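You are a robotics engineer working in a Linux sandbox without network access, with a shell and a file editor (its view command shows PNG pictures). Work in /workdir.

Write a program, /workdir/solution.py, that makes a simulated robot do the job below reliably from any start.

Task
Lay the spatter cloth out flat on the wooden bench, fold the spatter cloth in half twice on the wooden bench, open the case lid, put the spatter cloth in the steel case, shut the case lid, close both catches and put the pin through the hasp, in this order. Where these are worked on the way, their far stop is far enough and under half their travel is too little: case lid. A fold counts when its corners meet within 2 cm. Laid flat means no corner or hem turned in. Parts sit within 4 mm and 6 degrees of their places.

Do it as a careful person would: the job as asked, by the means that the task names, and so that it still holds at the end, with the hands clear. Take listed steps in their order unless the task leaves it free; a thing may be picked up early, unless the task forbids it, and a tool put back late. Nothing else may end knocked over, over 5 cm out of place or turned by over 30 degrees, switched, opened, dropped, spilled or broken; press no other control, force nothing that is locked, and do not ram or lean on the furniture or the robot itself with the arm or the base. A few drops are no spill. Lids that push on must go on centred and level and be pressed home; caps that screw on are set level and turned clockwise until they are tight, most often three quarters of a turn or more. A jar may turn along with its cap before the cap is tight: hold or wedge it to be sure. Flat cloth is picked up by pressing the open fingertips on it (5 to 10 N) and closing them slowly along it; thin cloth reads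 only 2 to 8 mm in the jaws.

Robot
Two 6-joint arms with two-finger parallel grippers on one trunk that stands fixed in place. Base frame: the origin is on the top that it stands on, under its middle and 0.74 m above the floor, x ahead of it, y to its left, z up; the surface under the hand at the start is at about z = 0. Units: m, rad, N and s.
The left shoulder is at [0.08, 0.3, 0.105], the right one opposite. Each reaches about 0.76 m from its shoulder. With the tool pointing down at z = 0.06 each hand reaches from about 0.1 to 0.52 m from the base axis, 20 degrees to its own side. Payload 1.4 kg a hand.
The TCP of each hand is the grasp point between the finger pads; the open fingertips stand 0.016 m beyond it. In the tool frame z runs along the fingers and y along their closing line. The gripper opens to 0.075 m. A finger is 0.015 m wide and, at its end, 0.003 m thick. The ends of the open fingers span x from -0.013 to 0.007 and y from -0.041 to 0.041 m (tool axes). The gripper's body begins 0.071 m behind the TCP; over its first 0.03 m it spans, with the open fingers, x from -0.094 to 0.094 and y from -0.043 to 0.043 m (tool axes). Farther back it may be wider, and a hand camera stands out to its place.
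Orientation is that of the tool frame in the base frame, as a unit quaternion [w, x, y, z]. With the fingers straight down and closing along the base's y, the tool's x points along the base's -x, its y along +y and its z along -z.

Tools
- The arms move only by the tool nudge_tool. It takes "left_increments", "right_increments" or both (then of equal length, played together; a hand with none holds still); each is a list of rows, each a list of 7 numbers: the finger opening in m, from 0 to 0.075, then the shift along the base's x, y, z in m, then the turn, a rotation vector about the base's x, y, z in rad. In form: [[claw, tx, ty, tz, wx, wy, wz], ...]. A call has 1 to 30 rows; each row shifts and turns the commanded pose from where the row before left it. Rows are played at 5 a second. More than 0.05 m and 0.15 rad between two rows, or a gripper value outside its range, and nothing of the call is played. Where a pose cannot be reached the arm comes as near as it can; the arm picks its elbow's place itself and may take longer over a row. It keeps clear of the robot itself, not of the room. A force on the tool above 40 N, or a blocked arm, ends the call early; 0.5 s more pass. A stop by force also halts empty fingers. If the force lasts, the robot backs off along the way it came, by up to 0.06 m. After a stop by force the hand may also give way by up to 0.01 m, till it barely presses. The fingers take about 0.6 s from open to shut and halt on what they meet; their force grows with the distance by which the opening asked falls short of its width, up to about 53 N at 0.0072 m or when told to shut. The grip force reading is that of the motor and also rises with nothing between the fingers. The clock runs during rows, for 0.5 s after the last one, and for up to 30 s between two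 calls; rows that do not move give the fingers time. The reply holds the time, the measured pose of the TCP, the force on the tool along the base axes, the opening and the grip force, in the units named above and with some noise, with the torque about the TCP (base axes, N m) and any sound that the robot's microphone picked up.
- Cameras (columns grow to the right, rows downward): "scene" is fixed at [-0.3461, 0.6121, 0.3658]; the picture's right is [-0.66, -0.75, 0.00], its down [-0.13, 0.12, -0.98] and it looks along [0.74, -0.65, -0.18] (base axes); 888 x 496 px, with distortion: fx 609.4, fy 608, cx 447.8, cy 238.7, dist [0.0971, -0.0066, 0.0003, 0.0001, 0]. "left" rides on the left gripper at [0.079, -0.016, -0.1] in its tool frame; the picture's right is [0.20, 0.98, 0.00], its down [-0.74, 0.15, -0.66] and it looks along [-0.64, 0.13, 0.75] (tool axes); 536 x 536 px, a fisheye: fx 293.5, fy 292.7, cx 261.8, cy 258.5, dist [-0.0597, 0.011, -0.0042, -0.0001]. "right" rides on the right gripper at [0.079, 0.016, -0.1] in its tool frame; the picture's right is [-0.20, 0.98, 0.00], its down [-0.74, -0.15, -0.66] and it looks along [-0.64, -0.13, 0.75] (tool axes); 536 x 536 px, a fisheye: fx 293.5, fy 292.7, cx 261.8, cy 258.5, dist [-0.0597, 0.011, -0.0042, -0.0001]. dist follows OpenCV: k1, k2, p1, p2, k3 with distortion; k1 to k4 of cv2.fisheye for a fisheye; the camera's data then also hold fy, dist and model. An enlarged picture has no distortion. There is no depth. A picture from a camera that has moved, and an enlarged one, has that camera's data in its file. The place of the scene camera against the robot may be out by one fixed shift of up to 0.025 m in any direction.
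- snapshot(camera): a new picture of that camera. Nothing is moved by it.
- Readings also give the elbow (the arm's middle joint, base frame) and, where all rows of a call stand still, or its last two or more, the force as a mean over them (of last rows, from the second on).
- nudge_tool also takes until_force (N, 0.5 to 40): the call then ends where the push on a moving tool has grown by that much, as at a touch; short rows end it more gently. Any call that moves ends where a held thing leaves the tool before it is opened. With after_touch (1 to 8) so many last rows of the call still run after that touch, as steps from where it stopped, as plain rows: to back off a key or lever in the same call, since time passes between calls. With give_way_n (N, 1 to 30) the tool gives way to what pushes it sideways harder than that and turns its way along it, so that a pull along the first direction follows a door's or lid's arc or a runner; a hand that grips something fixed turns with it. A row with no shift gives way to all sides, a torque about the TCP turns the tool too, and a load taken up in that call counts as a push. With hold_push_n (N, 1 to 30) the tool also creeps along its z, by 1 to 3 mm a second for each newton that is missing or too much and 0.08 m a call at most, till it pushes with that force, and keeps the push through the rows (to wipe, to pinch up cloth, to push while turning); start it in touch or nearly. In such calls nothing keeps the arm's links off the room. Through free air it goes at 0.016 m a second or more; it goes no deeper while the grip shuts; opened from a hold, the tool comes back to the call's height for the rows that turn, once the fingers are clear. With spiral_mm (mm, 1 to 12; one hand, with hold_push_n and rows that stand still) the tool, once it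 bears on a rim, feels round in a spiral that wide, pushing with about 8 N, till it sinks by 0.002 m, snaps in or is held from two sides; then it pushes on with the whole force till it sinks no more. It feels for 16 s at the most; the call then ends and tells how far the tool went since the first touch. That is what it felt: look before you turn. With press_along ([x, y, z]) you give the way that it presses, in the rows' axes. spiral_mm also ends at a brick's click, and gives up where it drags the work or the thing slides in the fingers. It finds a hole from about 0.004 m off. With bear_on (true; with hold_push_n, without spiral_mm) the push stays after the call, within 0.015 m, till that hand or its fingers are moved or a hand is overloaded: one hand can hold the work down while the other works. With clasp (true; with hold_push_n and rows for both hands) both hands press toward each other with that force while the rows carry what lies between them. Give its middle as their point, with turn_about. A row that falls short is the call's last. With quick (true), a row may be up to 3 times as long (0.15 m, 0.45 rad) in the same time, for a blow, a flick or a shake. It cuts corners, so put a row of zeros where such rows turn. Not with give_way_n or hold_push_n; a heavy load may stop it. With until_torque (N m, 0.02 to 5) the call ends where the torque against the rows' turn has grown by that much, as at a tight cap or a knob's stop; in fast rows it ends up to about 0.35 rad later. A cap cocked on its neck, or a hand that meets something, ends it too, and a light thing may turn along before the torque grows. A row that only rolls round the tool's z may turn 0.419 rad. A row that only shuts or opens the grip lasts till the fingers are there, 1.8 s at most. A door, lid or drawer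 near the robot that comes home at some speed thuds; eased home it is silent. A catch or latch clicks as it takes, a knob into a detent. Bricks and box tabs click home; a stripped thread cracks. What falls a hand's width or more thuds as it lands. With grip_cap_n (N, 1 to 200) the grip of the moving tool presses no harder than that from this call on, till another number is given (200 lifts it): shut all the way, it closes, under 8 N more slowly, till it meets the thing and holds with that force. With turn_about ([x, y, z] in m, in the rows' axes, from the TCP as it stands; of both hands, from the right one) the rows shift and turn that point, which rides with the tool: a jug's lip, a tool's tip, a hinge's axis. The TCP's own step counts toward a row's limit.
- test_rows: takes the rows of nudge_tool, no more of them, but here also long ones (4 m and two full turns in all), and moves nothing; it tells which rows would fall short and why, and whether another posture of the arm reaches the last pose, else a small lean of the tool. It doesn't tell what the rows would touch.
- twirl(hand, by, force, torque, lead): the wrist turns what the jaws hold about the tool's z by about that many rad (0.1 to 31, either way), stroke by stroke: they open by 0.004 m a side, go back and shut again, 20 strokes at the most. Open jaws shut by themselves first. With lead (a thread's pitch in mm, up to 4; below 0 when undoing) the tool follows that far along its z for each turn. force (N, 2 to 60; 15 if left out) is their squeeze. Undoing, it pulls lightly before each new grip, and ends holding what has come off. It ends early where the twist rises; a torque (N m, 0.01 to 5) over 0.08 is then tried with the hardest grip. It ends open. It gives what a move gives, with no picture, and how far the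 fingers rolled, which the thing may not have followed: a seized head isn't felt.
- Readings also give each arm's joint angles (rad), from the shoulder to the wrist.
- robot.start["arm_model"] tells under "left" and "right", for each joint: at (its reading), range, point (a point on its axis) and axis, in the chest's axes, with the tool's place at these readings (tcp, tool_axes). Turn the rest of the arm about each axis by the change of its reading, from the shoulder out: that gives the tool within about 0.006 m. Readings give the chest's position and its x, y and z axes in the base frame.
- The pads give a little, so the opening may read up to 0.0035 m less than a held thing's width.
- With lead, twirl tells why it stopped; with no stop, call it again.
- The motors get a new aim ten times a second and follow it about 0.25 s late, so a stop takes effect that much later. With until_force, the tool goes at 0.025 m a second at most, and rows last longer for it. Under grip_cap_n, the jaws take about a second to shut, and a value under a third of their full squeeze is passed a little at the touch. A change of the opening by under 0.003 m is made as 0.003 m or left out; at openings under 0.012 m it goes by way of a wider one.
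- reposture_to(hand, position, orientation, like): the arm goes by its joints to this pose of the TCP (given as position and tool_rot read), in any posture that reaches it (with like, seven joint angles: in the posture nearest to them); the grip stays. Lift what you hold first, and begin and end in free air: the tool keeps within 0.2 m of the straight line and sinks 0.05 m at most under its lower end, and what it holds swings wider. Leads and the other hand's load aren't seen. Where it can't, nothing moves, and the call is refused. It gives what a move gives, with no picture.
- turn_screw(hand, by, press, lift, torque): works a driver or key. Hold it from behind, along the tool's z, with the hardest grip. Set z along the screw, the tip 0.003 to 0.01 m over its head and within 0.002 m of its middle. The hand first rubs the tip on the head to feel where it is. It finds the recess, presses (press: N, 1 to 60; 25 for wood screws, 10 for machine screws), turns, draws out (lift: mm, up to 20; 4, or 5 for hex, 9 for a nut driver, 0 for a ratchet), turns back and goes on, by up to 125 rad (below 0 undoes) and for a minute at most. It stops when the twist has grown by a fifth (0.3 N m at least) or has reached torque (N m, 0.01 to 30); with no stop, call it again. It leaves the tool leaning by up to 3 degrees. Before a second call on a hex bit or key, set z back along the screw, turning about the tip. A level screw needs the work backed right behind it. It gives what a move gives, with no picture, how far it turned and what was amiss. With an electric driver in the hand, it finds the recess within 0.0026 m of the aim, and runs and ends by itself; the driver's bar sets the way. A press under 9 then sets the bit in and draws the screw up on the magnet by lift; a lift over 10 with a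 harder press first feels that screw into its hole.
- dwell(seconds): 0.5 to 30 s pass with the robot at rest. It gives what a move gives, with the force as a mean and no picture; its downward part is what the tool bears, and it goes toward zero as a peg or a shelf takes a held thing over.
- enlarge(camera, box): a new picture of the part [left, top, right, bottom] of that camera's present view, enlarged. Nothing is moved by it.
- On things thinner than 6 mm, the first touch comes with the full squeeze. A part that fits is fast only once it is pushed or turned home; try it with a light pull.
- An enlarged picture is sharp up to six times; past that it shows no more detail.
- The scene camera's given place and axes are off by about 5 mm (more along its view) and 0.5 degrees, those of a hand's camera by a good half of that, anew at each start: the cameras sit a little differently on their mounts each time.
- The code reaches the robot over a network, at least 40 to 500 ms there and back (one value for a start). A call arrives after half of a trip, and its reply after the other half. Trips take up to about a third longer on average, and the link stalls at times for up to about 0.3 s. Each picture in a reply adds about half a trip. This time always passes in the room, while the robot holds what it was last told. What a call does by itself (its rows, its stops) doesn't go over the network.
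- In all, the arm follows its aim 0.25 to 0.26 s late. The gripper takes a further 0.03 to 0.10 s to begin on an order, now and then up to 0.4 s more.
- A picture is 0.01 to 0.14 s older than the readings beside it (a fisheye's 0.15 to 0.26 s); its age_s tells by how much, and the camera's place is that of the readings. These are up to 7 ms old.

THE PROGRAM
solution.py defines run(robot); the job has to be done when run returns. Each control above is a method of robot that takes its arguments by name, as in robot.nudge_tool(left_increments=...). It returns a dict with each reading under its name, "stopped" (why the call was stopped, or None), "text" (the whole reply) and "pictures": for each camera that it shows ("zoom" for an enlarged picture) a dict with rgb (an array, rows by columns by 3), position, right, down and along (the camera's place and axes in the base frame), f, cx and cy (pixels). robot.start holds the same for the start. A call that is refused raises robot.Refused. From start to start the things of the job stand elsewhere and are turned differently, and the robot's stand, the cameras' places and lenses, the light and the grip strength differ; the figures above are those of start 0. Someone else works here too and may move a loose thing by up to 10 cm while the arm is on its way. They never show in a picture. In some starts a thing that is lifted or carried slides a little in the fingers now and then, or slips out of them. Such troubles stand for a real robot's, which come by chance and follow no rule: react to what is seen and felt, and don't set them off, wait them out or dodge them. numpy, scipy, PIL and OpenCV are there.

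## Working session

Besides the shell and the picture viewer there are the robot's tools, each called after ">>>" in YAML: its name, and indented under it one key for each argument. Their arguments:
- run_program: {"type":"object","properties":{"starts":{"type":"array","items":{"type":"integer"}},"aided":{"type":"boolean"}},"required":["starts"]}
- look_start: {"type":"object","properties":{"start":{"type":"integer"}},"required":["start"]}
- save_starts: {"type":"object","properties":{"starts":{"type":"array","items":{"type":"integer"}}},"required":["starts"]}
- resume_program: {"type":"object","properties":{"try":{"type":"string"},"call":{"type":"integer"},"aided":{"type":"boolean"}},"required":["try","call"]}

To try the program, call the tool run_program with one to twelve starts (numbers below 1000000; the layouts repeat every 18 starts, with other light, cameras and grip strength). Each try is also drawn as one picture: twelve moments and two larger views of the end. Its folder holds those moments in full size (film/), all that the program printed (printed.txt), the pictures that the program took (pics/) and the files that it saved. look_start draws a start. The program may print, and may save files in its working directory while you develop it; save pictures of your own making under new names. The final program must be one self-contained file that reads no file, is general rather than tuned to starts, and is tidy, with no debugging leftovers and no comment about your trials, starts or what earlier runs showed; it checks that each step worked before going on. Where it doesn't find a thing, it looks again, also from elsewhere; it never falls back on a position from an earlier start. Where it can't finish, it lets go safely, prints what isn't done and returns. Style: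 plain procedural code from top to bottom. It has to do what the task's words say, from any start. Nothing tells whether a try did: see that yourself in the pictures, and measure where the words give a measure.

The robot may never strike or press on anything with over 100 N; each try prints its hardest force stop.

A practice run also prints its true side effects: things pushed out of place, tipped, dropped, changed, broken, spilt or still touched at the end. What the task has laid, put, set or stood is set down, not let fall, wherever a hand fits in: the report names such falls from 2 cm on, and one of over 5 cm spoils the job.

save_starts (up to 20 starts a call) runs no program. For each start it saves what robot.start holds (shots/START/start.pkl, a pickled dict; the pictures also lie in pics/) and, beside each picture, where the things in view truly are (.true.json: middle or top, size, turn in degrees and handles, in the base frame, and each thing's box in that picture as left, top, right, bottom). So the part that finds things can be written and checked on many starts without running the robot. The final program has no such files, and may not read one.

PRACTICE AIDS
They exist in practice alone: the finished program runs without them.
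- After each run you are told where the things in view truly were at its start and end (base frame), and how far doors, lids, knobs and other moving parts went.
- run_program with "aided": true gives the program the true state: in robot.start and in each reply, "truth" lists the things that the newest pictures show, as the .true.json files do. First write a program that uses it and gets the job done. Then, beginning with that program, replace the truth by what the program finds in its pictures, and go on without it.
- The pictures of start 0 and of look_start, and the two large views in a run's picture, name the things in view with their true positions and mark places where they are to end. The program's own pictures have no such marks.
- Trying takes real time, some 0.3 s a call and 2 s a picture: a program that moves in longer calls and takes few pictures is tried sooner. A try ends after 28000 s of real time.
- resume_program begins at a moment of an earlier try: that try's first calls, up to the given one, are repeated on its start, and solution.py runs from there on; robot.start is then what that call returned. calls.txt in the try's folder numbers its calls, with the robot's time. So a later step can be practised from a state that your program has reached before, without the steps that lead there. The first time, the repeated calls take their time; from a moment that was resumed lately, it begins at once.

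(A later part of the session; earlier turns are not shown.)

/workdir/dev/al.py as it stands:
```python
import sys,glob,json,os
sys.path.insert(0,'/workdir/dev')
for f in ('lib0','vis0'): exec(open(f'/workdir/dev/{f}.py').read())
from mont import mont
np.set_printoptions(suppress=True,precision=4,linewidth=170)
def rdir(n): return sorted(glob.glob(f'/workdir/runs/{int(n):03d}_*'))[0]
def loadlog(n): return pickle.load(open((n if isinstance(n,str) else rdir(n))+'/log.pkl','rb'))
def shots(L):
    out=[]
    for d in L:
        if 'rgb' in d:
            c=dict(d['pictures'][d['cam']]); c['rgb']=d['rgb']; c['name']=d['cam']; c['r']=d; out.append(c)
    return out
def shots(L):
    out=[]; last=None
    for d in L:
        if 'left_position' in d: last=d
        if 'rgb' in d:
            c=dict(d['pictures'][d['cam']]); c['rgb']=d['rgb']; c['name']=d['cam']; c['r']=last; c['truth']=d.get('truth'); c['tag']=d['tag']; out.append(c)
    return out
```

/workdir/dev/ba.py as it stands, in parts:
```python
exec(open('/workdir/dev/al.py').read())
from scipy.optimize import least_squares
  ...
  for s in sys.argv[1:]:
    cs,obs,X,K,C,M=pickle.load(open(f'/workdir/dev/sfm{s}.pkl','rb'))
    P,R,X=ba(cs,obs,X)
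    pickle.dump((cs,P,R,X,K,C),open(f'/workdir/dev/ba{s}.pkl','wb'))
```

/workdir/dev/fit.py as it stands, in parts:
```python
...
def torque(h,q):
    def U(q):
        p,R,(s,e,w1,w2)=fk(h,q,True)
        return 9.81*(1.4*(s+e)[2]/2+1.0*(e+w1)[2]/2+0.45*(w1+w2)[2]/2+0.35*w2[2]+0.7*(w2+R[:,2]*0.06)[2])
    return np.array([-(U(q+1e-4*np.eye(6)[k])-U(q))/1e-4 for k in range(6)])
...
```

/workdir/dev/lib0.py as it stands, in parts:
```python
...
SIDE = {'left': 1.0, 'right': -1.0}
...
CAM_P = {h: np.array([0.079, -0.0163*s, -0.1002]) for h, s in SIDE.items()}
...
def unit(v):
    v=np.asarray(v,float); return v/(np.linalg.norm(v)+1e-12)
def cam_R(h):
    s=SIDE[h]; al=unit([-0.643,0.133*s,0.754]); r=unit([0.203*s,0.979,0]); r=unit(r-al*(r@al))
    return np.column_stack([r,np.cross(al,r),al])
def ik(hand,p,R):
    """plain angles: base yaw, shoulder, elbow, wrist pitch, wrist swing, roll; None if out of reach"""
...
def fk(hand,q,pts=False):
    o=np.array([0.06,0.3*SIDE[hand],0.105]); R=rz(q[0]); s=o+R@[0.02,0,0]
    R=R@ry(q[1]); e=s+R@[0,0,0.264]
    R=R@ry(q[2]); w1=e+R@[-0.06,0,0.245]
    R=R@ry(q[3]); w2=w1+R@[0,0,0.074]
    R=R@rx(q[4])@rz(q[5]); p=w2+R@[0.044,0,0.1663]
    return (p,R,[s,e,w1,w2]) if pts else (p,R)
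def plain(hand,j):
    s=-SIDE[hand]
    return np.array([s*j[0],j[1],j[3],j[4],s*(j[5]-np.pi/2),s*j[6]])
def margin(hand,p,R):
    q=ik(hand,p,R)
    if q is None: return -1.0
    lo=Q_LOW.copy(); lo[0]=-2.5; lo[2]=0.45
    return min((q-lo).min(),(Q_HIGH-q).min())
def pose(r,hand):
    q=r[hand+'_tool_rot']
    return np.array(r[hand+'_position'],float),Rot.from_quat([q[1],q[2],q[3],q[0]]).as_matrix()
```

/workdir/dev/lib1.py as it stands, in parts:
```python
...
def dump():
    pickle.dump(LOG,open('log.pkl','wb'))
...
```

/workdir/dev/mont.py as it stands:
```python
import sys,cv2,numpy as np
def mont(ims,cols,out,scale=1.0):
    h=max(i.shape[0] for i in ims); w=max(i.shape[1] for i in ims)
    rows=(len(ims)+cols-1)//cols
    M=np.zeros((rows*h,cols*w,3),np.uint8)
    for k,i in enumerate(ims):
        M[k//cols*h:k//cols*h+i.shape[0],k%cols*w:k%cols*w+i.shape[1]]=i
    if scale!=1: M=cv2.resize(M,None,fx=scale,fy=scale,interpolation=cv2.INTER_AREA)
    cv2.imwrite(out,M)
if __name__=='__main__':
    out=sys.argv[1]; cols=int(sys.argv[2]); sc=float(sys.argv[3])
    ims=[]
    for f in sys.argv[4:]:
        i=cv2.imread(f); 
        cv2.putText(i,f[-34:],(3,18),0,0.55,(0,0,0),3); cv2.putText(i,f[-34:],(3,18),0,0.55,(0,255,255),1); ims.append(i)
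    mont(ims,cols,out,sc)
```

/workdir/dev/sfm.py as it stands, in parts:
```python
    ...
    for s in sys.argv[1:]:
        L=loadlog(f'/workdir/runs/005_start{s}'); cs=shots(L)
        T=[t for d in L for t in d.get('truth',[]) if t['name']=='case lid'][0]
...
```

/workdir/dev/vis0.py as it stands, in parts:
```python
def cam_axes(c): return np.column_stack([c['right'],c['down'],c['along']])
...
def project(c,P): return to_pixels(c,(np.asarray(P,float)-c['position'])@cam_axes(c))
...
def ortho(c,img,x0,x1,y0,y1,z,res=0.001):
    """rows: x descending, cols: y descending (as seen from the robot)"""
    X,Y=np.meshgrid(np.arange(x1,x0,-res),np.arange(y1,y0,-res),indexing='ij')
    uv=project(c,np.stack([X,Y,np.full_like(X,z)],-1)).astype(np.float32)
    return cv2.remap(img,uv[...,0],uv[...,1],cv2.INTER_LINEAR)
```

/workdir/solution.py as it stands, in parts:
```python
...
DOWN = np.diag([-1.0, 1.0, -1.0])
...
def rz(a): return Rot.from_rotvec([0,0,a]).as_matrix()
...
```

```bash
cd /workdir; cat > dev/tie.py <<'E'
exec(open('/workdir/dev/al.py').read())
from scipy.optimize import least_squares
from scipy.ndimage import map_coordinates
def green(rgb):
    f=rgb.astype(np.float32); return (f[...,1]-f[...,0])/(f.sum(-1)/3+20)
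def plane_fit(x):
    rng=np.random.default_rng(0); best=None
    for _ in range(300):
        a=x[rng.choice(len(x),3,replace=False)]; n=unit(np.cross(a[1]-a[0],a[2]-a[0])); i=abs((x-a[0])@n)<0.0006
        if best is None or i.sum()>best.sum(): best=i
    m=x[best].mean(0); n=np.linalg.svd(x[best]-m)[2][2]; return m,n*np.sign(n[2]),best.sum()
for s in sys.argv[1:]:
    cs,P,R,X,K,C=pickle.load(open(f'/workdir/dev/ba{s}.pkl','rb'))
    M=pickle.load(open(f'/workdir/dev/sfm{s}.pkl','rb'))[5]
    ims=shots(loadlog(f'/workdir/runs/005_start{s}'))
    for c,i,p,r in zip(cs,ims,P,R): c.update(rgb=i['rgb'],position=p,right=r[:,0],down=r[:,1],along=r[:,2]); c['g']=green(c['rgb'])
    # lid edges: params: centre(3), rotvec(3), hx, hy
    x=np.r_[C+[0,0,0.054],0,0,0,0.112,0.112]
    t=X[K==0]; t=t[(abs(t[:,0]-C[0])<0.08)&(abs(t[:,1]-C[1]-0.02)<0.03)]; x[:3]=np.median(t,0)-[0,0.015,0]
    def pts(x,e,u):
        n=np.array([[1,0,0],[-1,0,0],[0,1,0],[0,-1,0]])[e]; tg=np.abs(n[:,[1,0,2]])
        G=Rot.from_rotvec(x[3:6]).as_matrix(); h=np.array([x[6],x[7],0])
        return x[:3]+(n*h+tg*h*u[:,None])@G.T,n@G.T,tg@G.T
    for rng_px in (12,8,4,3):
        O=[]
        for ci,c in enumerate(cs):
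            e=np.repeat(np.arange(4),20); u=np.tile(np.linspace(-.95,.95,20),4)
            p,n,tg=pts(x,e,u); far=((c['position']-p)*n).sum(1)<-0.02
            a=project(c,p); d=project(c,p+tg*1e-3)-a; nn=np.stack([d[:,1],-d[:,0]],1); nn/=np.linalg.norm(nn,axis=1)[:,None]
            nn*=np.sign(((project(c,p+n*1e-3)-a)*nn).sum(1))[:,None]
            ss=np.arange(-rng_px-2,rng_px+2.01,0.25); q=a[:,None]+nn[:,None]*ss[None,:,None]
            f=c['rgb'].astype(np.float32); g=f[...,1]-f[...,0]
            v=map_coordinates(g,[q[...,1],q[...,0]],order=1); mk=map_coordinates(M[c['name']].astype(float),[q[...,1],q[...,0]],order=0).min(1)>0
            for k in np.nonzero(far&mk)[0]:
                i0,i1=v[k,:4].mean(),v[k,-4:].mean()
                if i0<15 or i1>-12: continue
                O.append((ci,e[k],u[k],*(a[k]+nn[k]*(ss[0]+0.25*(np.clip((v[k]-i1)/(i0-i1),0,1).sum()-0.5))),*nn[k]))
        O=np.array(O)
        def res(x):
            p,_,_=pts(x,O[:,1].astype(int),O[:,2]); r=np.zeros(len(O))
            for ci,c in enumerate(cs):
                i=O[:,0]==ci; r[i]=((project(c,p[i])-O[i,3:5])*O[i,5:7]).sum(1)
            return r
        f=least_squares(res,x,loss='soft_l1',f_scale=0.3); x=f.x
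    G=Rot.from_rotvec(x[3:6]).as_matrix()
    print(s,'lid',x[:3]-C,np.degrees(x[3:6]),x[6:],'n',len(O),'med',np.median(abs(f.fun)),'text',np.median((t-x[:3])@G,0))
    pickle.dump(x,open(f'/workdir/dev/tie{s}.pkl','wb'))
    # mosaic
    for c in cs:
        r=G.T@cam_axes(c); c.update(position=G.T@(c['position']-x[:3]),right=r[:,0],down=r[:,1],along=r[:,2])
    if s=='2' or s=='0':
      out=[]
      for z in (0,-0.054):
        st=[]
        for c in cs:
            if c['position'][2]<0.13: continue
            b=(-0.16,0.14,-0.19,0.14,z,0.0004) if z==0 else (-0.48,0.27,-0.62,0.205,z,0.001)
            o=ortho(c,c['rgb'][...,::-1].copy(),*b).astype(np.float32); m=ortho(c,M[c['name']].astype(np.uint8)*255,*b)>250
            o[~m]=np.nan; st.append(o[:750,:825].astype(np.float16))
        out.append(np.nan_to_num(np.nanmedian(np.array(st),0)).astype(np.uint8))
      cv2.imwrite(f'/workdir/dev/m{s}.png',np.hstack(out))
E
time python3 dev/tie.py 0 2 7 2>&1 | grep -v -i warn
```

```text
0 lid [ 0.0063 -0.0094  0.0513] [-1.1875 -0.163   0.2921] [0.1118 0.112 ] n 1365 med 0.16688620710236096 text [-0.0071  0.0199  0.0011]
2 lid [-0.0015  0.0056  0.0517] [ 0.2448  0.9825 -0.4386] [0.1117 0.112 ] n 1455 med 0.1622284204791082 text [-0.0044  0.02    0.0012]
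7 lid [0.0225 0.0076 0.0541] [ 0.8292 -0.0304 -0.3709] [0.0966 0.1128] n 1200 med 0.16698166941980913 text [-0.0261  0.0205  0.0009]
real	0m34.120s
user	0m31.806s
sys	0m4.494s
```

View /workdir/dev/m0.png

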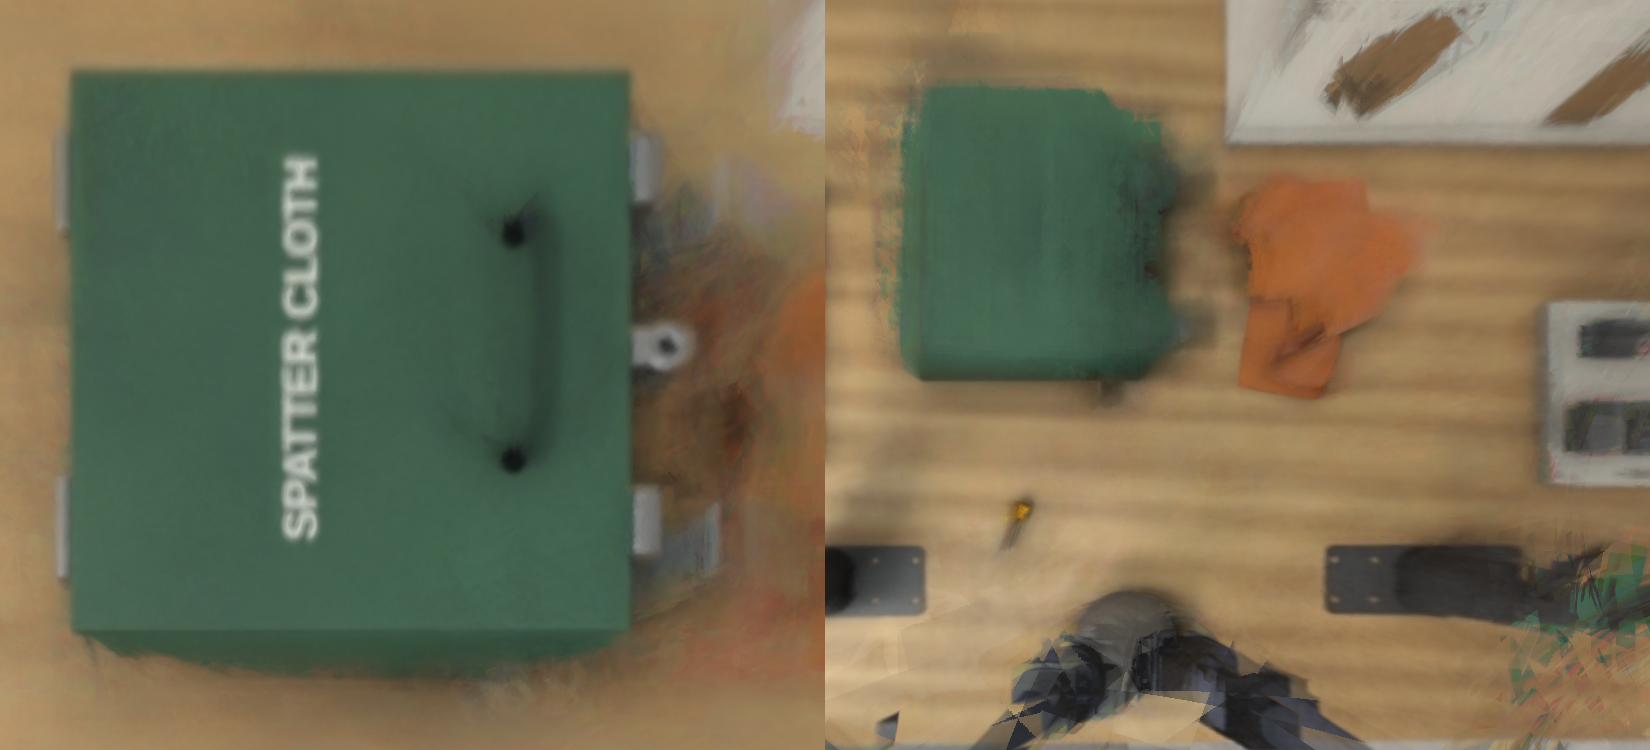

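```bash
cd /workdir; sed -i 's/h=np.array(\[x\[6\],x\[7\],0\])/h=np.array([x[7],x[7],0])/; s/if s==.2. or s==.0.:/if 0:/' dev/tie.py; python3 dev/tie.py 0 2 7 2>&1 | grep -v -i warn
cat > dev/fit2.py <<'E'
exec(open('/workdir/dev/fit.py').read().split('for s in sys.argv')[0])
ALL={}
for s in ('0','2','7'):
    cs,P,R,X,K,C=pickle.load(open(f'/workdir/dev/ba{s}.pkl','rb')); x=pickle.load(open(f'/workdir/dev/tie{s}.pkl','rb'))
    G=Rot.from_rotvec(x[3:6]).as_matrix(); P=(P-x[:3])@G*0.112/x[7]+C+[0,0,0.054]; R=G.T@R
    for h in SIDE:
        I=[i for i,c in enumerate(cs) if c['name']==h]
        Q=[plain(h,cs[i]['r'][h+'_joint angles']) for i in I]; PR=[pose(cs[i]['r'],h) for i in I]
        Q=[ik(h,*x) if margin(h,*x)>-0.1 else q for x,q in zip(PR,Q)]
        TC=[(Rt.T@(cs[i]['position']-p),Rt.T@cam_axes(cs[i])) for i,(p,Rt) in zip(I,PR)]
        tc=(np.mean([t[0] for t in TC],0),Rot.from_matrix([t[1] for t in TC]).mean().as_matrix())
        TQ=np.array([torque(h,q) for q in Q]); DQ=np.sign(np.diff(np.array(Q),axis=0,prepend=[Q[0]]))
        def res(y,mode):
            out=[]
            for k,i in enumerate(I):
                dq=y[:6]+('f' in mode)*y[12:18]*TQ[k]+('b' in mode)*y[24:30]*np.tanh(TQ[k]/0.03)+('d' in mode)*y[30:36]*DQ[k]
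                p,Rt=fk(h,Q[k]+dq)
                if 'B' in mode:
                    G=Rot.from_rotvec([*y[21:23],0]).as_matrix(); o=np.array([0.06,0.3*SIDE[h],0]); p=G@(p-o)+o+y[18:21]; Rt=G@Rt
                cp=p+Rt@(tc[0]+y[6:9]); cR=Rt@Rot.from_rotvec(y[9:12]).as_matrix()@tc[1]
                out.append(np.r_[(P[i]-cp)*1000,np.degrees(Rot.from_matrix(R[i]@cR.T).as_rotvec())*4])
            return np.r_[np.ravel(out),y*3,y[6:9]*100,y[9:12]*100]
        print('==',s,h)
        for mode in ('','B','Bfbd'):
            f=least_squares(res,np.zeros(36),args=(mode,)); r=f.fun[:6*len(I)].reshape(-1,6); y=f.x; d=lambda v:np.degrees(v).round(2)
            print(f'{mode:4s} rms',r[:,:3].std(0).round(2),(r[:,3:].std(0)/4).round(2),'off',d(y[:6]),'cam',(y[6:9]*1000).round(1),d(y[9:12]),*(('base',(y[18:21]*1000).round(1),d(y[21:23])) if 'B' in mode else ()))
            if 'f' in mode: print('       flex',d(y[13:17]),'lash',d(y[25:29]),'dir',d(y[30:36]))
E
python3 dev/fit2.py
```

```text
0 lid [ 0.0062 -0.0094  0.0514] [-1.1925 -0.1171  0.2856] [0.1053 0.1119] n 1365 med 0.16388736192087244 text [-0.0071  0.0199  0.001 ]
2 lid [-0.0015  0.0057  0.0517] [ 0.2284  1.0339 -0.4473] [-0.2625  0.1118] n 1456 med 0.15392728215551732 text [-0.0044  0.02    0.0011]
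7 lid [0.0062 0.0077 0.054 ] [ 0.8399 -0.0744 -0.3596] [0.1133 0.1128] n 1193 med 0.1667930023711052 text [-0.0099  0.0205  0.001 ]
== 0 left
     rms [1.56 1.25 1.16] [0.22 0.31 0.18] off [ 1.07  0.7  -0.95  3.1   0.35 -0.26] cam [-1.7  2.4  6.5] [-0.42 -0.2  -0.02]
B    rms [0.47 0.29 0.4 ] [0.1  0.11 0.13] off [-0.05  0.73 -0.63  3.39  0.37 -1.53] cam [-1.8  2.3  1.3] [-0.36 -0.26 -0.02] base [10.8  3.3 -4.3] [ 0.2  -0.83]
Bfbd rms [0.42 0.22 0.32] [0.05 0.07 0.06] off [ 0.06  0.86 -0.45  1.64  0.32 -1.47] cam [-1.6  2.3  1.8] [-0.35 -0.22 -0.02] base [11.8  2.1 -3.9] [-0.07 -1.16]
       flex [0.02 0.07 0.27 0.58] lash [ 0.05 -0.45  1.64  0.14] dir [-0.14  0.01  0.    0.01 -0.03 -0.03]
== 0 right
     rms [3.53 2.82 4.07] [0.59 0.54 0.24] off [ 1.78 -1.62  2.6  -4.47  0.32  2.23] cam [  4.    1.8 -14. ] [ 0.36 -0.3  -0.01]
B    rms [0.66 0.7  0.61] [0.25 0.14 0.14] off [-0.57  0.37 -1.42 -2.57 -1.2   0.76] cam [ 3.6 -0.6 -5.1] [ 0.22 -0.06  0.01] base [-16.1  -1.9  -3.6] [-0.27 -0.28]
Bfbd rms [0.62 0.47 0.42] [0.13 0.14 0.12] off [-0.5   0.11 -0.75 -1.51 -1.17  0.8 ] cam [ 3.3 -0.7 -4.1] [ 0.16 -0.05  0.01] base [-15.   -1.   -1.5] [ 0.04 -0.55]
       flex [0.04 0.14 0.31 1.05] lash [ 0.17 -0.75 -1.51  0.03] dir [-0.07 -0.   -0.02  0.03  0.01 -0.03]
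== 2 left
     rms [1.72 1.81 1.09] [0.46 0.26 0.24] off [-1.69 -0.82  1.36 -1.68 -2.9   1.35] cam [ 0.5 -1.  -3.1] [-0.18 -0.21  0.01]
B    rms [0.82 0.53 0.38] [0.11 0.1  0.19] off [-0.43 -0.12  0.13 -0.7  -2.34  2.26] cam [ 0.8  0.1 -1.4] [-0.03 -0.18  0.  ] base [-2.5 -4.1 -3.2] [ 0.   -0.62]
Bfbd rms [0.79 0.44 0.35] [0.08 0.11 0.17] off [-0.44 -0.19 -0.07 -0.87 -2.3   2.26] cam [ 0.8  0.1 -1.1] [-0.05 -0.16  0.  ] base [-1.3 -5.  -2.3] [-0.19 -0.86]
       flex [0.03 0.11 0.15 1.11] lash [ 0.05 -0.07  0.04  0.02] dir [-0.04  0.03 -0.01 -0.01  0.03 -0.03]
== 2 right
     rms [1.49 1.33 1.93] [0.37 0.18 0.19] off [-0.71  1.32 -0.58  2.34 -0.15 -3.99] cam [ 2.7  2.3 -4.3] [ 0.29 -0.17 -0.02]
B    rms [0.57 0.55 0.43] [0.12 0.14 0.13] off [-0.15  1.03  0.05  2.68 -0.55 -3.05] cam [ 2.9  2.  -6.7] [ 0.2  -0.13 -0.01] base [11.9 -0.1 -3.5] [-0.09 -1.31]
Bfbd rms [0.28 0.33 0.27] [0.07 0.06 0.07] off [-0.06  0.88  0.23  2.29 -0.61 -2.97] cam [ 2.9  1.9 -6.2] [ 0.18 -0.1  -0.01] base [13.4  1.1 -3. ] [ 0.25 -1.59]
       flex [ 0.04 -0.04  0.46  0.84] lash [0.11 0.23 0.15 0.12] dir [-0.11 -0.02  0.02  0.01  0.03 -0.02]
== 7 left
     rms [1.66 2.02 2.01] [0.39 0.36 0.29] off [-0.91 -0.93  2.08 -2.99 -0.12 -1.81] cam [ 2.1 -2.6 -6.3] [-0.23  0.07  0.01]
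B    rms [0.41 0.58 0.5 ] [0.12 0.09 0.2 ] off [ 0.29  0.41  0.44 -2.4   0.93 -1.25] cam [ 1.3 -1.7  0.5] [-0.16  0.21  0.01] base [-7.4  2.2  0.9] [ 0.19 -0.8 ]
Bfbd rms [0.28 0.38 0.43] [0.07 0.07 0.09] off [ 0.34  0.23  0.33 -1.08  0.92 -1.26] cam [ 1.1 -1.6  1.4] [-0.17  0.24  0.01] base [-5.9  1.1  2.7] [-0.17 -1.3 ]
       flex [0.05 0.07 0.38 1.02] lash [ 0.23  0.33 -1.8   0.11] dir [-0.14  0.01 -0.02  0.02 -0.04 -0.03]
== 7 right
     rms [1.34 1.14 1.35] [0.22 0.17 0.17] off [-0.6   0.35 -0.05  1.52  0.19  0.5 ] cam [-0.1 -2.1  1.2] [ 0.07 -0.09  0.02]
B    rms [0.67 0.45 0.97] [0.13 0.12 0.13] off [-0.08  0.24 -0.75  2.37 -0.06  1.24] cam [-0.  -2.2 -1.9] [ 0.08 -0.08  0.02] base [ 7.4 -2.1 -6. ] [-0.4  -0.46]
Bfbd rms [0.61 0.46 0.75] [0.08 0.1  0.08] off [-0.   -0.05 -0.08  0.88  0.09  1.26] cam [ 0.  -2.3 -1.4] [-0.   -0.05  0.02] base [ 8.3 -0.7 -3.5] [-0.05 -0.68]
       flex [0.06 0.04 0.34 1.2 ] lash [ 0.04 -0.08  0.88  0.03] dir [-0.09 -0.04 -0.    0.05  0.05 -0.02]
```

```bash
cd /workdir
cat > dev/fit3.py <<'E'
exec(open('/workdir/dev/fit.py').read().split('for s in sys.argv')[0])
ALL={}
for s in ('0','2','7'):
    cs,P,R,X,K,C=pickle.load(open(f'/workdir/dev/ba{s}.pkl','rb')); x=pickle.load(open(f'/workdir/dev/tie{s}.pkl','rb'))
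    G=Rot.from_rotvec(x[3:6]).as_matrix(); P=(P-x[:3])@G*0.112/x[7]+C+[0,0,0.054]; R=G.T@R
    st=pickle.load(open(f'/workdir/shots/{s}/start.pkl','rb')); ALL[int(s)]={}
    for h in SIDE:
        I=[i for i,c in enumerate(cs) if c['name']==h]
        PR=[pose(cs[i]['r'],h) for i in I]; Q=[ik(h,*x) for x in PR]
        def res(y):
            out=[]
            for k,i in enumerate(I):
                p,Rt=fk(h,Q[k]+y[:6]); p=p+y[6:9]
                cp=p+Rt@(CAM_P[h]+y[9:12]); cR=Rt@Rot.from_rotvec(y[12:15]).as_matrix()@cam_R(h)
                out.append(np.r_[(P[i]-cp)*1000,np.degrees(Rot.from_matrix(R[i]@cR.T).as_rotvec())*4])
            return np.r_[np.ravel(out),y*3,y[9:12]*200,y[12:]*100]
        f=least_squares(res,np.zeros(15)); r=f.fun[:6*len(I)].reshape(-1,6); y=f.x; d=lambda v:np.degrees(v).round(2)
        p0,R0=pose(st,h); p1,R1=fk(h,ik(h,p0,R0)+y[:6])
        print(s,h,'rms',r[:,:3].std(0).round(2),(r[:,3:].std(0)/4).round(2),'off',d(y[:6]),'base',(y[6:9]*1000).round(1),'cam',(y[9:12]*1000).round(1),d(y[12:]),'home err',((p1+y[6:9]-p0)*1000).round(1))
        ALL[int(s)][h]=y.round(5).tolist()
        c=st['pictures'][h]; cc=dict(c); Rc=Rot.from_rotvec(y[12:15]).as_matrix()@cam_R(h); cc.update(position=CAM_P[h]+y[9:12],right=Rc[:,0],down=Rc[:,1],along=Rc[:,2])
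        im=cv2.resize(c['rgb'][...,::-1],None,fx=4,fy=4,interpolation=cv2.INTER_CUBIC)
        for u in project(cc,[[x,sg*yy,0.016] for x in (-0.013,-0.003,0.007) for sg in (-1,1) for yy in (0.0375,0.041)]): cv2.circle(im,tuple(((u+0.5)*4-0.5).round().astype(int)),2,(0,0,255),-1)
        ALL.setdefault('im',[]).append(im[700:1100,600:1500])
mont(ALL.pop('im'),2,'/workdir/dev/a.png')
pickle.dump(ALL,open('/workdir/dev/cal.pkl','wb'))
E
python3 dev/fit3.py
```

```text
0 left rms [0.82 0.73 0.79] [0.21 0.1  0.17] off [ 0.08  0.42 -0.85  3.37 -0.11 -1.  ] base [ 6.4  1.  -4.5] cam [-2.   1.7  1.1] [-0.36 -0.18 -0.04] home err [-4.2  1.1 -0.7]
0 right rms [0.71 0.74 0.76] [0.26 0.16 0.14] off [-0.58  0.45 -1.59 -2.45 -0.94  0.56] base [-18.1  -0.1  -4. ] cam [ 3.3 -0.6 -5.2] [ 0.25 -0.09  0.03] home err [-1.6 -0.4 -2.5]
2 left rms [0.83 0.71 0.66] [0.21 0.13 0.22] off [-0.32 -0.38 -0.02 -0.72 -2.56  2.6 ] base [-5.3 -5.2 -3.4] cam [ 0.   0.  -2.2] [-0.09 -0.22  0.  ] home err [-2.2  2.3 -1.6]
2 right rms [1.   0.76 1.07] [0.42 0.16 0.19] off [-0.23  0.65 -0.3   2.67  0.05 -3.53] base [ 5.5  2.6 -4.3] cam [ 2.6  2.2 -8. ] [ 0.31 -0.21 -0.05] home err [-4.2 -1.6 -4.1]
7 left rms [0.7  0.78 0.95] [0.24 0.1  0.25] off [ 0.34  0.36 -0.12 -2.22  0.5  -0.85] base [-12.1   0.6   0.4] cam [ 1.1 -2.3  0.5] [-0.31  0.09  0.06] home err [-2.3  0.5 -2.9]
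7 right rms [0.77 0.54 1.19] [0.18 0.14 0.16] off [-0.16  0.29 -0.86  2.4   0.35  0.82] base [ 4.3  0.6 -6.2] cam [-0.2 -2.  -2.3] [ 0.08 -0.21  0.06] home err [-2.3 -0.7 -2.6]
```

View /workdir/dev/a.png

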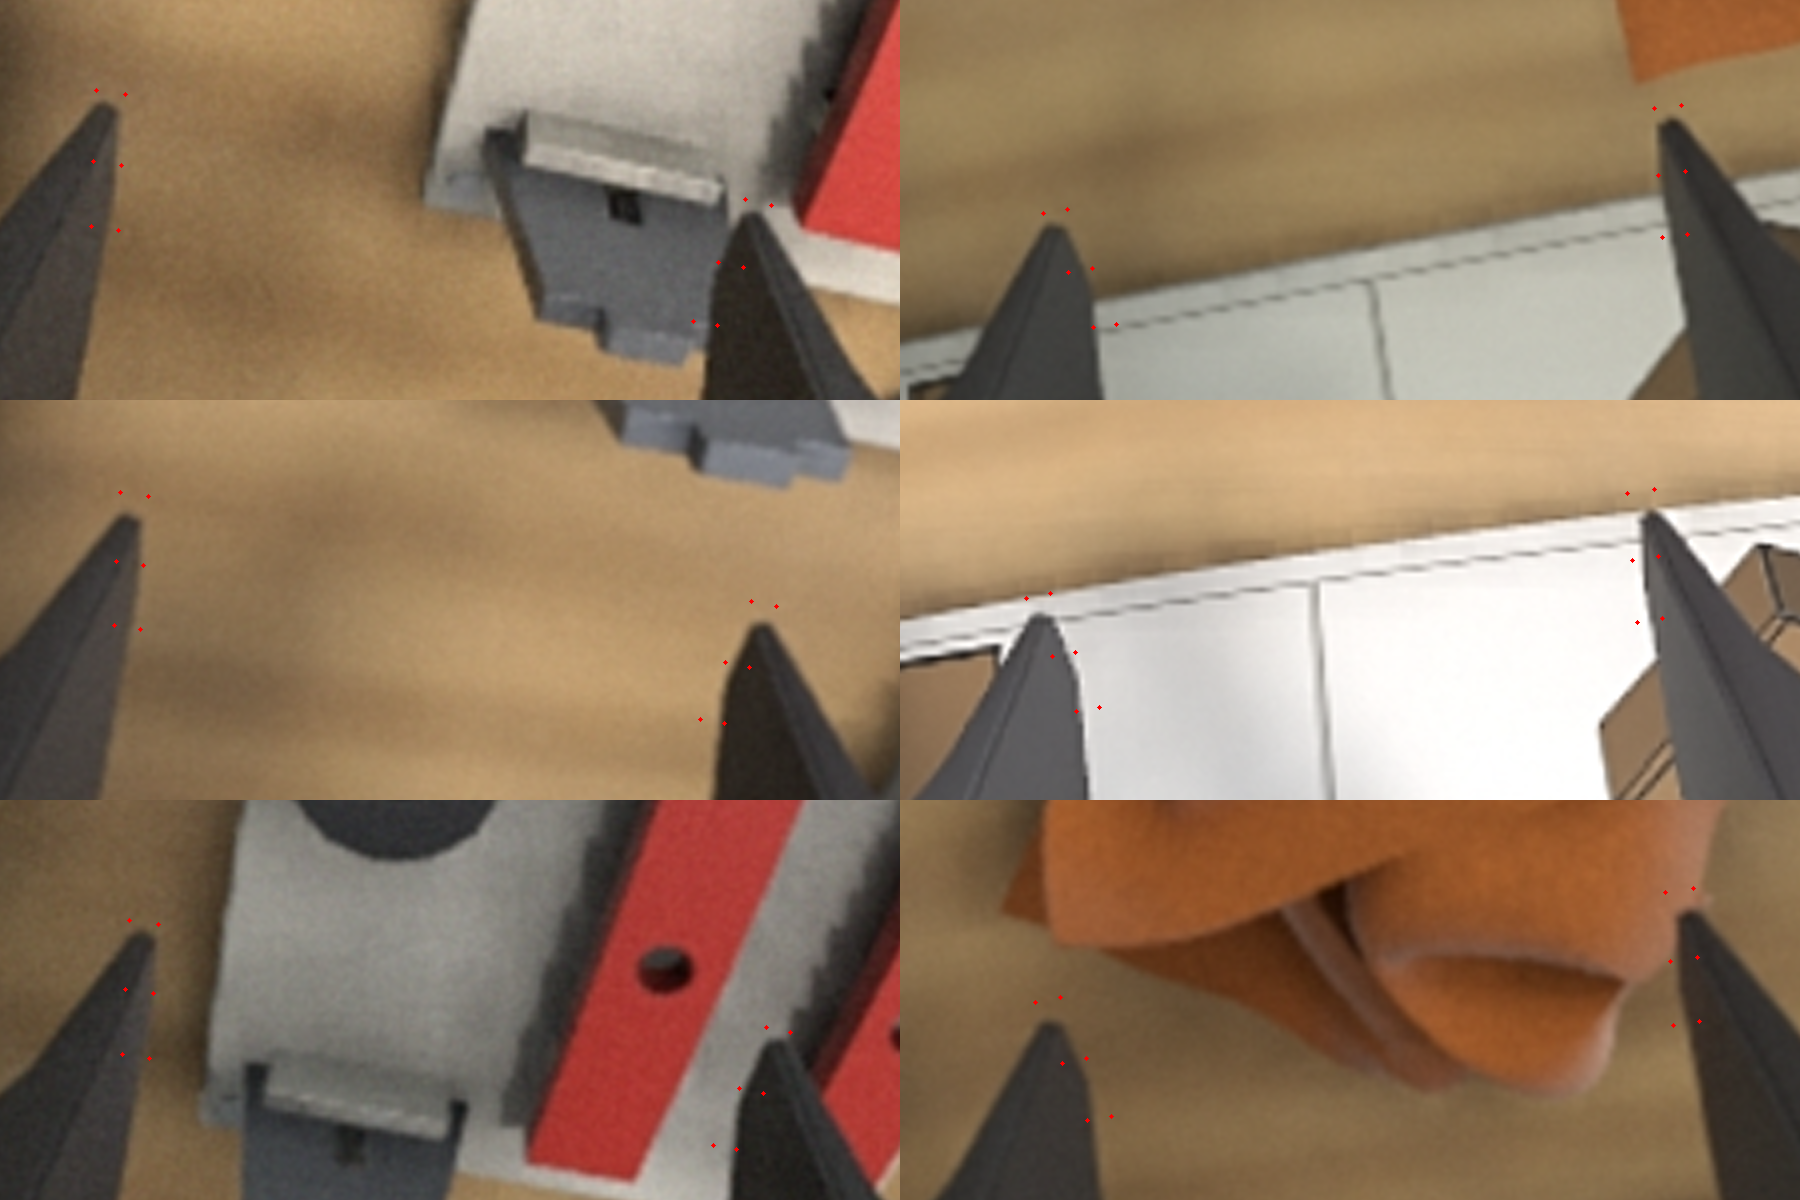

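```bash
cd /workdir; python3 - <<'E'
exec(open('dev/al.py').read())
L=loadlog('/workdir/runs/005_start2')
for h in SIDE:
    e=[];f=[]
    for d in L:
        if 'left_position' in d:
            p,R=pose(d,h); p2,R2=fk(h,plain(h,d[h+'_joint angles'])); e.append(np.r_[(p-p2)*1000,np.degrees(Rot.from_matrix(R@R2.T).as_rotvec())])
            q=ik(h,*d['cmd'][h]); f.append(np.degrees(plain(h,d[h+'_joint angles'])-q))
    print(h,np.mean(e,0),np.std(e,0)); print(np.mean(f,0),np.std(f,0),np.abs(f).max(0))
E
cat > dev/lib2.py <<'E'

class S: pass
LOG=[]; TXT=[]
def note(*a):
    TXT.append(f'[{S.calls} t={S.r["clock"]:.0f} w={time.time()-S.t0:.0f}] '+' '.join(str(np.round(x,4).tolist()) if isinstance(x,np.ndarray) else (f'{x:.4g}' if isinstance(x,float) else str(x)) for x in a))
def keep(r,tag=''):
    S.calls+=1
    if 'clock' in r: S.r=r
    if r.get('truth'): S.truth={t['name']:t for t in r['truth'][::-1]}
    d={k:v for k,v in r.items() if k!='pictures'}
    d['pictures']={c:{k:v for k,v in p.items() if k!='rgb'} for c,p in r.get('pictures',{}).items()}
    d['tag']=tag; d['cmd']=dict(S.cmd)
    LOG.append(d); return r
def begin(robot,cal):
    S.robot=robot; S.r=robot.start; S.calls=0
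    S.cmd={h:pose(robot.start,h) for h in SIDE}
    S.grip={h:robot.start[h+'_grip_width'] for h in SIDE}
    S.t0=time.time(); S.cal={h:np.array(cal[h]) for h in SIDE}
    S.truth={t['name']:t for t in robot.start.get('truth',[])[::-1]}
    S.aim={h:tool(h) for h in SIDE}
def joints(h): return plain(h,S.r[h+'_joint angles'])
def tool(h):
    p,R=fk(h,joints(h)+S.cal[h][:6]); return p+S.cal[h][6:9],R
def q_for(h,p,R):
    q=ik(h,np.asarray(p,float)-S.cal[h][6:9],R); return q-S.cal[h][:6]
def delta(a,b): return np.r_[b[0]-a[0],Rot.from_matrix(b[1]@a[1].T).as_rotvec()]
def play(paths,tag='',**kw):
    """paths: hand -> list of (grip, command pose)"""
    n=len(next(iter(paths.values())))
    for i in range(0,n,30):
        args={}
        for h,path in paths.items():
            rows=[]
            for g,c in path[i:i+30]:
                rows.append([float(min(0.075,max(0,g))),*map(float,delta(S.cmd[h],c))]); S.cmd[h]=c; S.grip[h]=g
            args[h+'_increments']=rows
        r=keep(S.robot.nudge_tool(**args,**kw),tag)
        for h in paths:
            note(tag,h,'at',tool(h)[0],'lag',(delta(S.cmd[h],pose(r,h))[:3]*1000).round(1),'F',r[h+'_force'],'w',r[h+'_grip_width'],r[h+'_grip_force'],r['stopped'] or '',*[l for l in r['text'].split('\n') if not l.startswith(('left','right','chest','clock'))])
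        if r['stopped']:
            for h in paths: S.cmd[h]=pose(r,h); S.aim[h]=tool(h)
            break
    return r
def blend(a,b,s):
    d=delta(a,b); return a[0]+d[:3]*s,Rot.from_rotvec(d[3:]*s).as_matrix()@a[1]
def move(goals,step=0.03,joint=False,grip=None,tag='',still=0,n=1,**kw):
    """goals: hand -> list of true poses"""
    paths={h:[] for h in goals}; last={h:S.cmd[h] for h in goals}
    for k in range(len(next(iter(goals.values())))):
        qs={h:q_for(h,*goals[h][k]) for h in goals}; m=n
        while True:
            seg={}
            for h in goals:
                if joint:
                    q0=ik(h,*last[h]); seg[h]=[fk(h,q0+(qs[h]-q0)*s) for s in np.arange(m+1)/m]
                else: seg[h]=[blend(last[h],fk(h,qs[h]),s) for s in np.arange(m+1)/m]
            d=np.array([delta(a,b) for h in goals for a,b in zip(seg[h],seg[h][1:])])
            over=max(np.linalg.norm(d[:,:3],axis=1).max()/step,np.linalg.norm(d[:,3:],axis=1).max()/0.14)
            if over<=1: break
            m=max(m+1,int(m*over))
        for h in goals:
            paths[h]+=[(S.grip[h] if grip is None else grip,c) for c in seg[h][1:]]; last[h]=seg[h][-1]
    for h in goals:
        paths[h]+=[paths[h][-1]]*still; S.aim[h]=(np.array(goals[h][-1][0],float),goals[h][-1][1])
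    return play(paths,tag,**kw)
def go(h,p,R=None,**kw): return move({h:[(np.array(p,float),S.aim[h][1] if R is None else R)]},**kw)
def trim(hands,tol=0.0012,tries=3):
    for _ in range(tries):
        paths={}
        for h in hands:
            d=delta(tool(h),S.aim[h])
            if np.linalg.norm(d[:3])>tol: paths[h]=[(S.grip[h],(S.cmd[h][0]+d[:3],S.cmd[h][1]))]
        if not paths: return
        play(paths,'trim')
def fingers(hands,widths,tag='grip',**kw):
    return play({h:[(w,S.cmd[h]) for w in widths] for h in hands},tag,**kw)
def look(h,tag=''):
    r=keep(S.robot.snapshot(camera=h),tag); c=dict(r['pictures'][h])
    if h in SIDE:
        p,R=tool(h); y=S.cal[h]; Rc=R@Rot.from_rotvec(y[12:15]).as_matrix()@cam_R(h)
        c.update(position=p+R@(CAM_P[h]+y[9:12]),right=Rc[:,0],down=Rc[:,1],along=Rc[:,2])
    LOG[-1].update(rgb=c['rgb'],cam=h,pictures={h:{k:v for k,v in c.items() if k!='rgb'}})
    t=S.truth.get('spatter cloth')
    note('look',h,tag,*((t['own_corners'],t['lies_open'],t['top_z']) if t else ()))
    return c
def dump():
    pickle.dump(LOG,open('log.pkl','wb')); open('log.txt','w').write('\n'.join(TXT)+'\n')
def hand_R(yaw,lean=0.0,toward=None):
    """tool down, finger closing line along base y turned by yaw; fingers leaning toward the heading `toward`"""
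    toward=yaw if toward is None else toward
    return Rot.from_rotvec(lean*np.array([np.sin(toward),-np.cos(toward),0])).as_matrix()@rz(yaw)@DOWN
TIP=np.array([0.003,0,0.016])
def at_tip(p,R): return np.asarray(p,float)-R@TIP,R
def view_pose(hand,target,dist,up=0.42,want=None,zmin=0.12):
    v=cam_R(hand)@np.array([0,-np.sin(up),np.cos(up)])
    best=None
    for tilt in np.radians([0,8,16,24,32,40,50]):
        if best and tilt>best[0]: break
        for az in np.radians(np.arange(0,360,20) if tilt else [0]):
            d=np.array([np.sin(tilt)*np.cos(az),np.sin(tilt)*np.sin(az),-np.cos(tilt)])
            R0=Rot.align_vectors([d],[v])[0].as_matrix()
            for R in (Rot.from_rotvec(d*np.radians(np.arange(0,360,10))[:,None])).as_matrix()@R0:
                p=np.array(target)-d*dist-R@CAM_P[hand]
                if p[2]<zmin or margin(hand,p,R)<0.1: continue
                q=ik(hand,p,R)
                c=tilt+0.05*abs(q[5])+0.05*abs(q[4])
                if best is None or c<best[0]: best=(c,p,R,tilt)
    return best[1:3] if best else view_pose(hand,target,dist-0.02,up,want,zmin)
def run(robot):
    try: main(robot)
    finally: dump()
E
cat > dev/mk.py <<'E'
import sys,pickle,json,numpy as np
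cal=pickle.load(open('/workdir/dev/cal.pkl','rb'))
key={s:pickle.load(open(f'/workdir/shots/{s}/start.pkl','rb'))['pictures']['scene']['position'].tolist() for s in cal}
src=''.join(open(f'/workdir/dev/{f}.py').read() for f in sys.argv[1:])
src+=f"\nCAL={cal!r}\nKEY={key!r}\ndef which(robot):\n    p=robot.start['pictures']['scene']['position']\n    return min(KEY,key=lambda s:np.linalg.norm(p-KEY[s]))\n"
open('/workdir/solution.py','w').write(src)
E
cat > dev/e3.py <<'E'

def pinch(h,p,R,width=0.035,push=7):
    go(h,*at_tip([p[0],p[1],0.07],R),joint=True,grip=width,tag='above')
    go(h,*at_tip([p[0],p[1],0.012],R),tag='near',step=0.02); trim([h]); look(h,'before')
    go(h,*at_tip([p[0],p[1],0.004],R),tag='low')
    fingers([h],[width]*5,'press',hold_push_n=push); look(h,'pressed')
    fingers([h],list(np.linspace(width,0,10))+[0,0],'close',hold_push_n=push); look(h,'shut')
def main(robot):
    s=which(robot); begin(robot,CAL[s])
    C=np.array(S.truth['case lid']['pivot'])-[0,0.115,0.05]
    c=np.array(S.truth['spatter cloth']['own_corners']); m=np.array(S.truth['spatter cloth']['centre'])
    # left watches from the side
    Rl=hand_R(-1.35,0.55)
    go('left',[0.22,C[1]+0.0,0.22],Rl,joint=True,tag='watch'); look('left')
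    k=3 if s!=2 else 1
    d=unit((m-c[k])*[1,1,0]); p=c[k]+d*0.025
    az=np.arctan2(p[1]+0.3,p[0]-0.06)
    yaw=np.arctan2(d[1],d[0])+(np.pi/2 if s==0 else 0); yaw=(yaw-az+np.pi/2)%np.pi-np.pi/2+az
    R=hand_R(yaw)
    go('right',S.aim['right'][0]+[-0.08,0,0.03],tag='back')
    pinch('right',p,R)
    go('right',*at_tip([p[0],p[1],0.05],R),tag='lift',step=0.015); look('right','lift')
    go('right',*at_tip([C[0]-0.05,C[1]-0.33,0.14],hand_R(0,0.15)),tag='lift',step=0.02); look('right','lift'); look('left')
    go('right',*at_tip([C[0]-0.05,C[1]-0.33,0.3],hand_R(0,0.9)),tag='lift',step=0.02); look('left')
    go('right',*at_tip([C[0]-0.05,C[1]-0.33,0.45],hand_R(0,1.4)),tag='lift',step=0.02,still=5); look('left'); look('right'); look('scene')
    move({'right':[at_tip([C[0]-0.17,C[1]-0.23,0.42],hand_R(0.3,1.5)),at_tip([C[0]-0.14,C[1]-0.25,0.3],hand_R(0.2,1.0)),at_tip([C[0]-0.05,C[1]-0.33,0.14],hand_R(0,0.2)),at_tip([C[0]+0.09,C[1]-0.45,0.015],hand_R(0))]},step=0.02,tag='lay')
    look('left')
    fingers(['right'],[0.04,0.04,0.04]); go('right',S.aim['right'][0]+[-0.03,0,0.1],grip=0.075)
    go('right',*view_pose('right',C+[-0.04,-0.34,0],0.38),joint=True); look('right')
E
python3 dev/mk.py lib0 vis0 lib2 e3
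```

```text
left [-0.1422  0.1651  0.0119 -0.0089  0.0753  0.0301] [0.1845 0.2457 0.1712 0.0421 0.0861 0.0588]
[ 0.0365  0.0242  0.1121 -0.1755  0.0233  0.0371] [0.2499 0.2842 0.3    0.1963 0.2844 0.2689] [0.7969 0.8195 0.8173 0.651  0.7931 0.7526]
right [ 0.0074 -0.0317  0.0267  0.0156 -0.013   0.0168] [0.1703 0.1723 0.1895 0.047  0.0518 0.056 ]
[ 0.1889 -0.3387  0.3568 -0.1984  0.0085  0.0574] [0.2392 0.3607 0.4813 0.3082 0.3202 0.2277] [0.748  1.2734 1.7015 0.7805 0.9423 0.6675]
```

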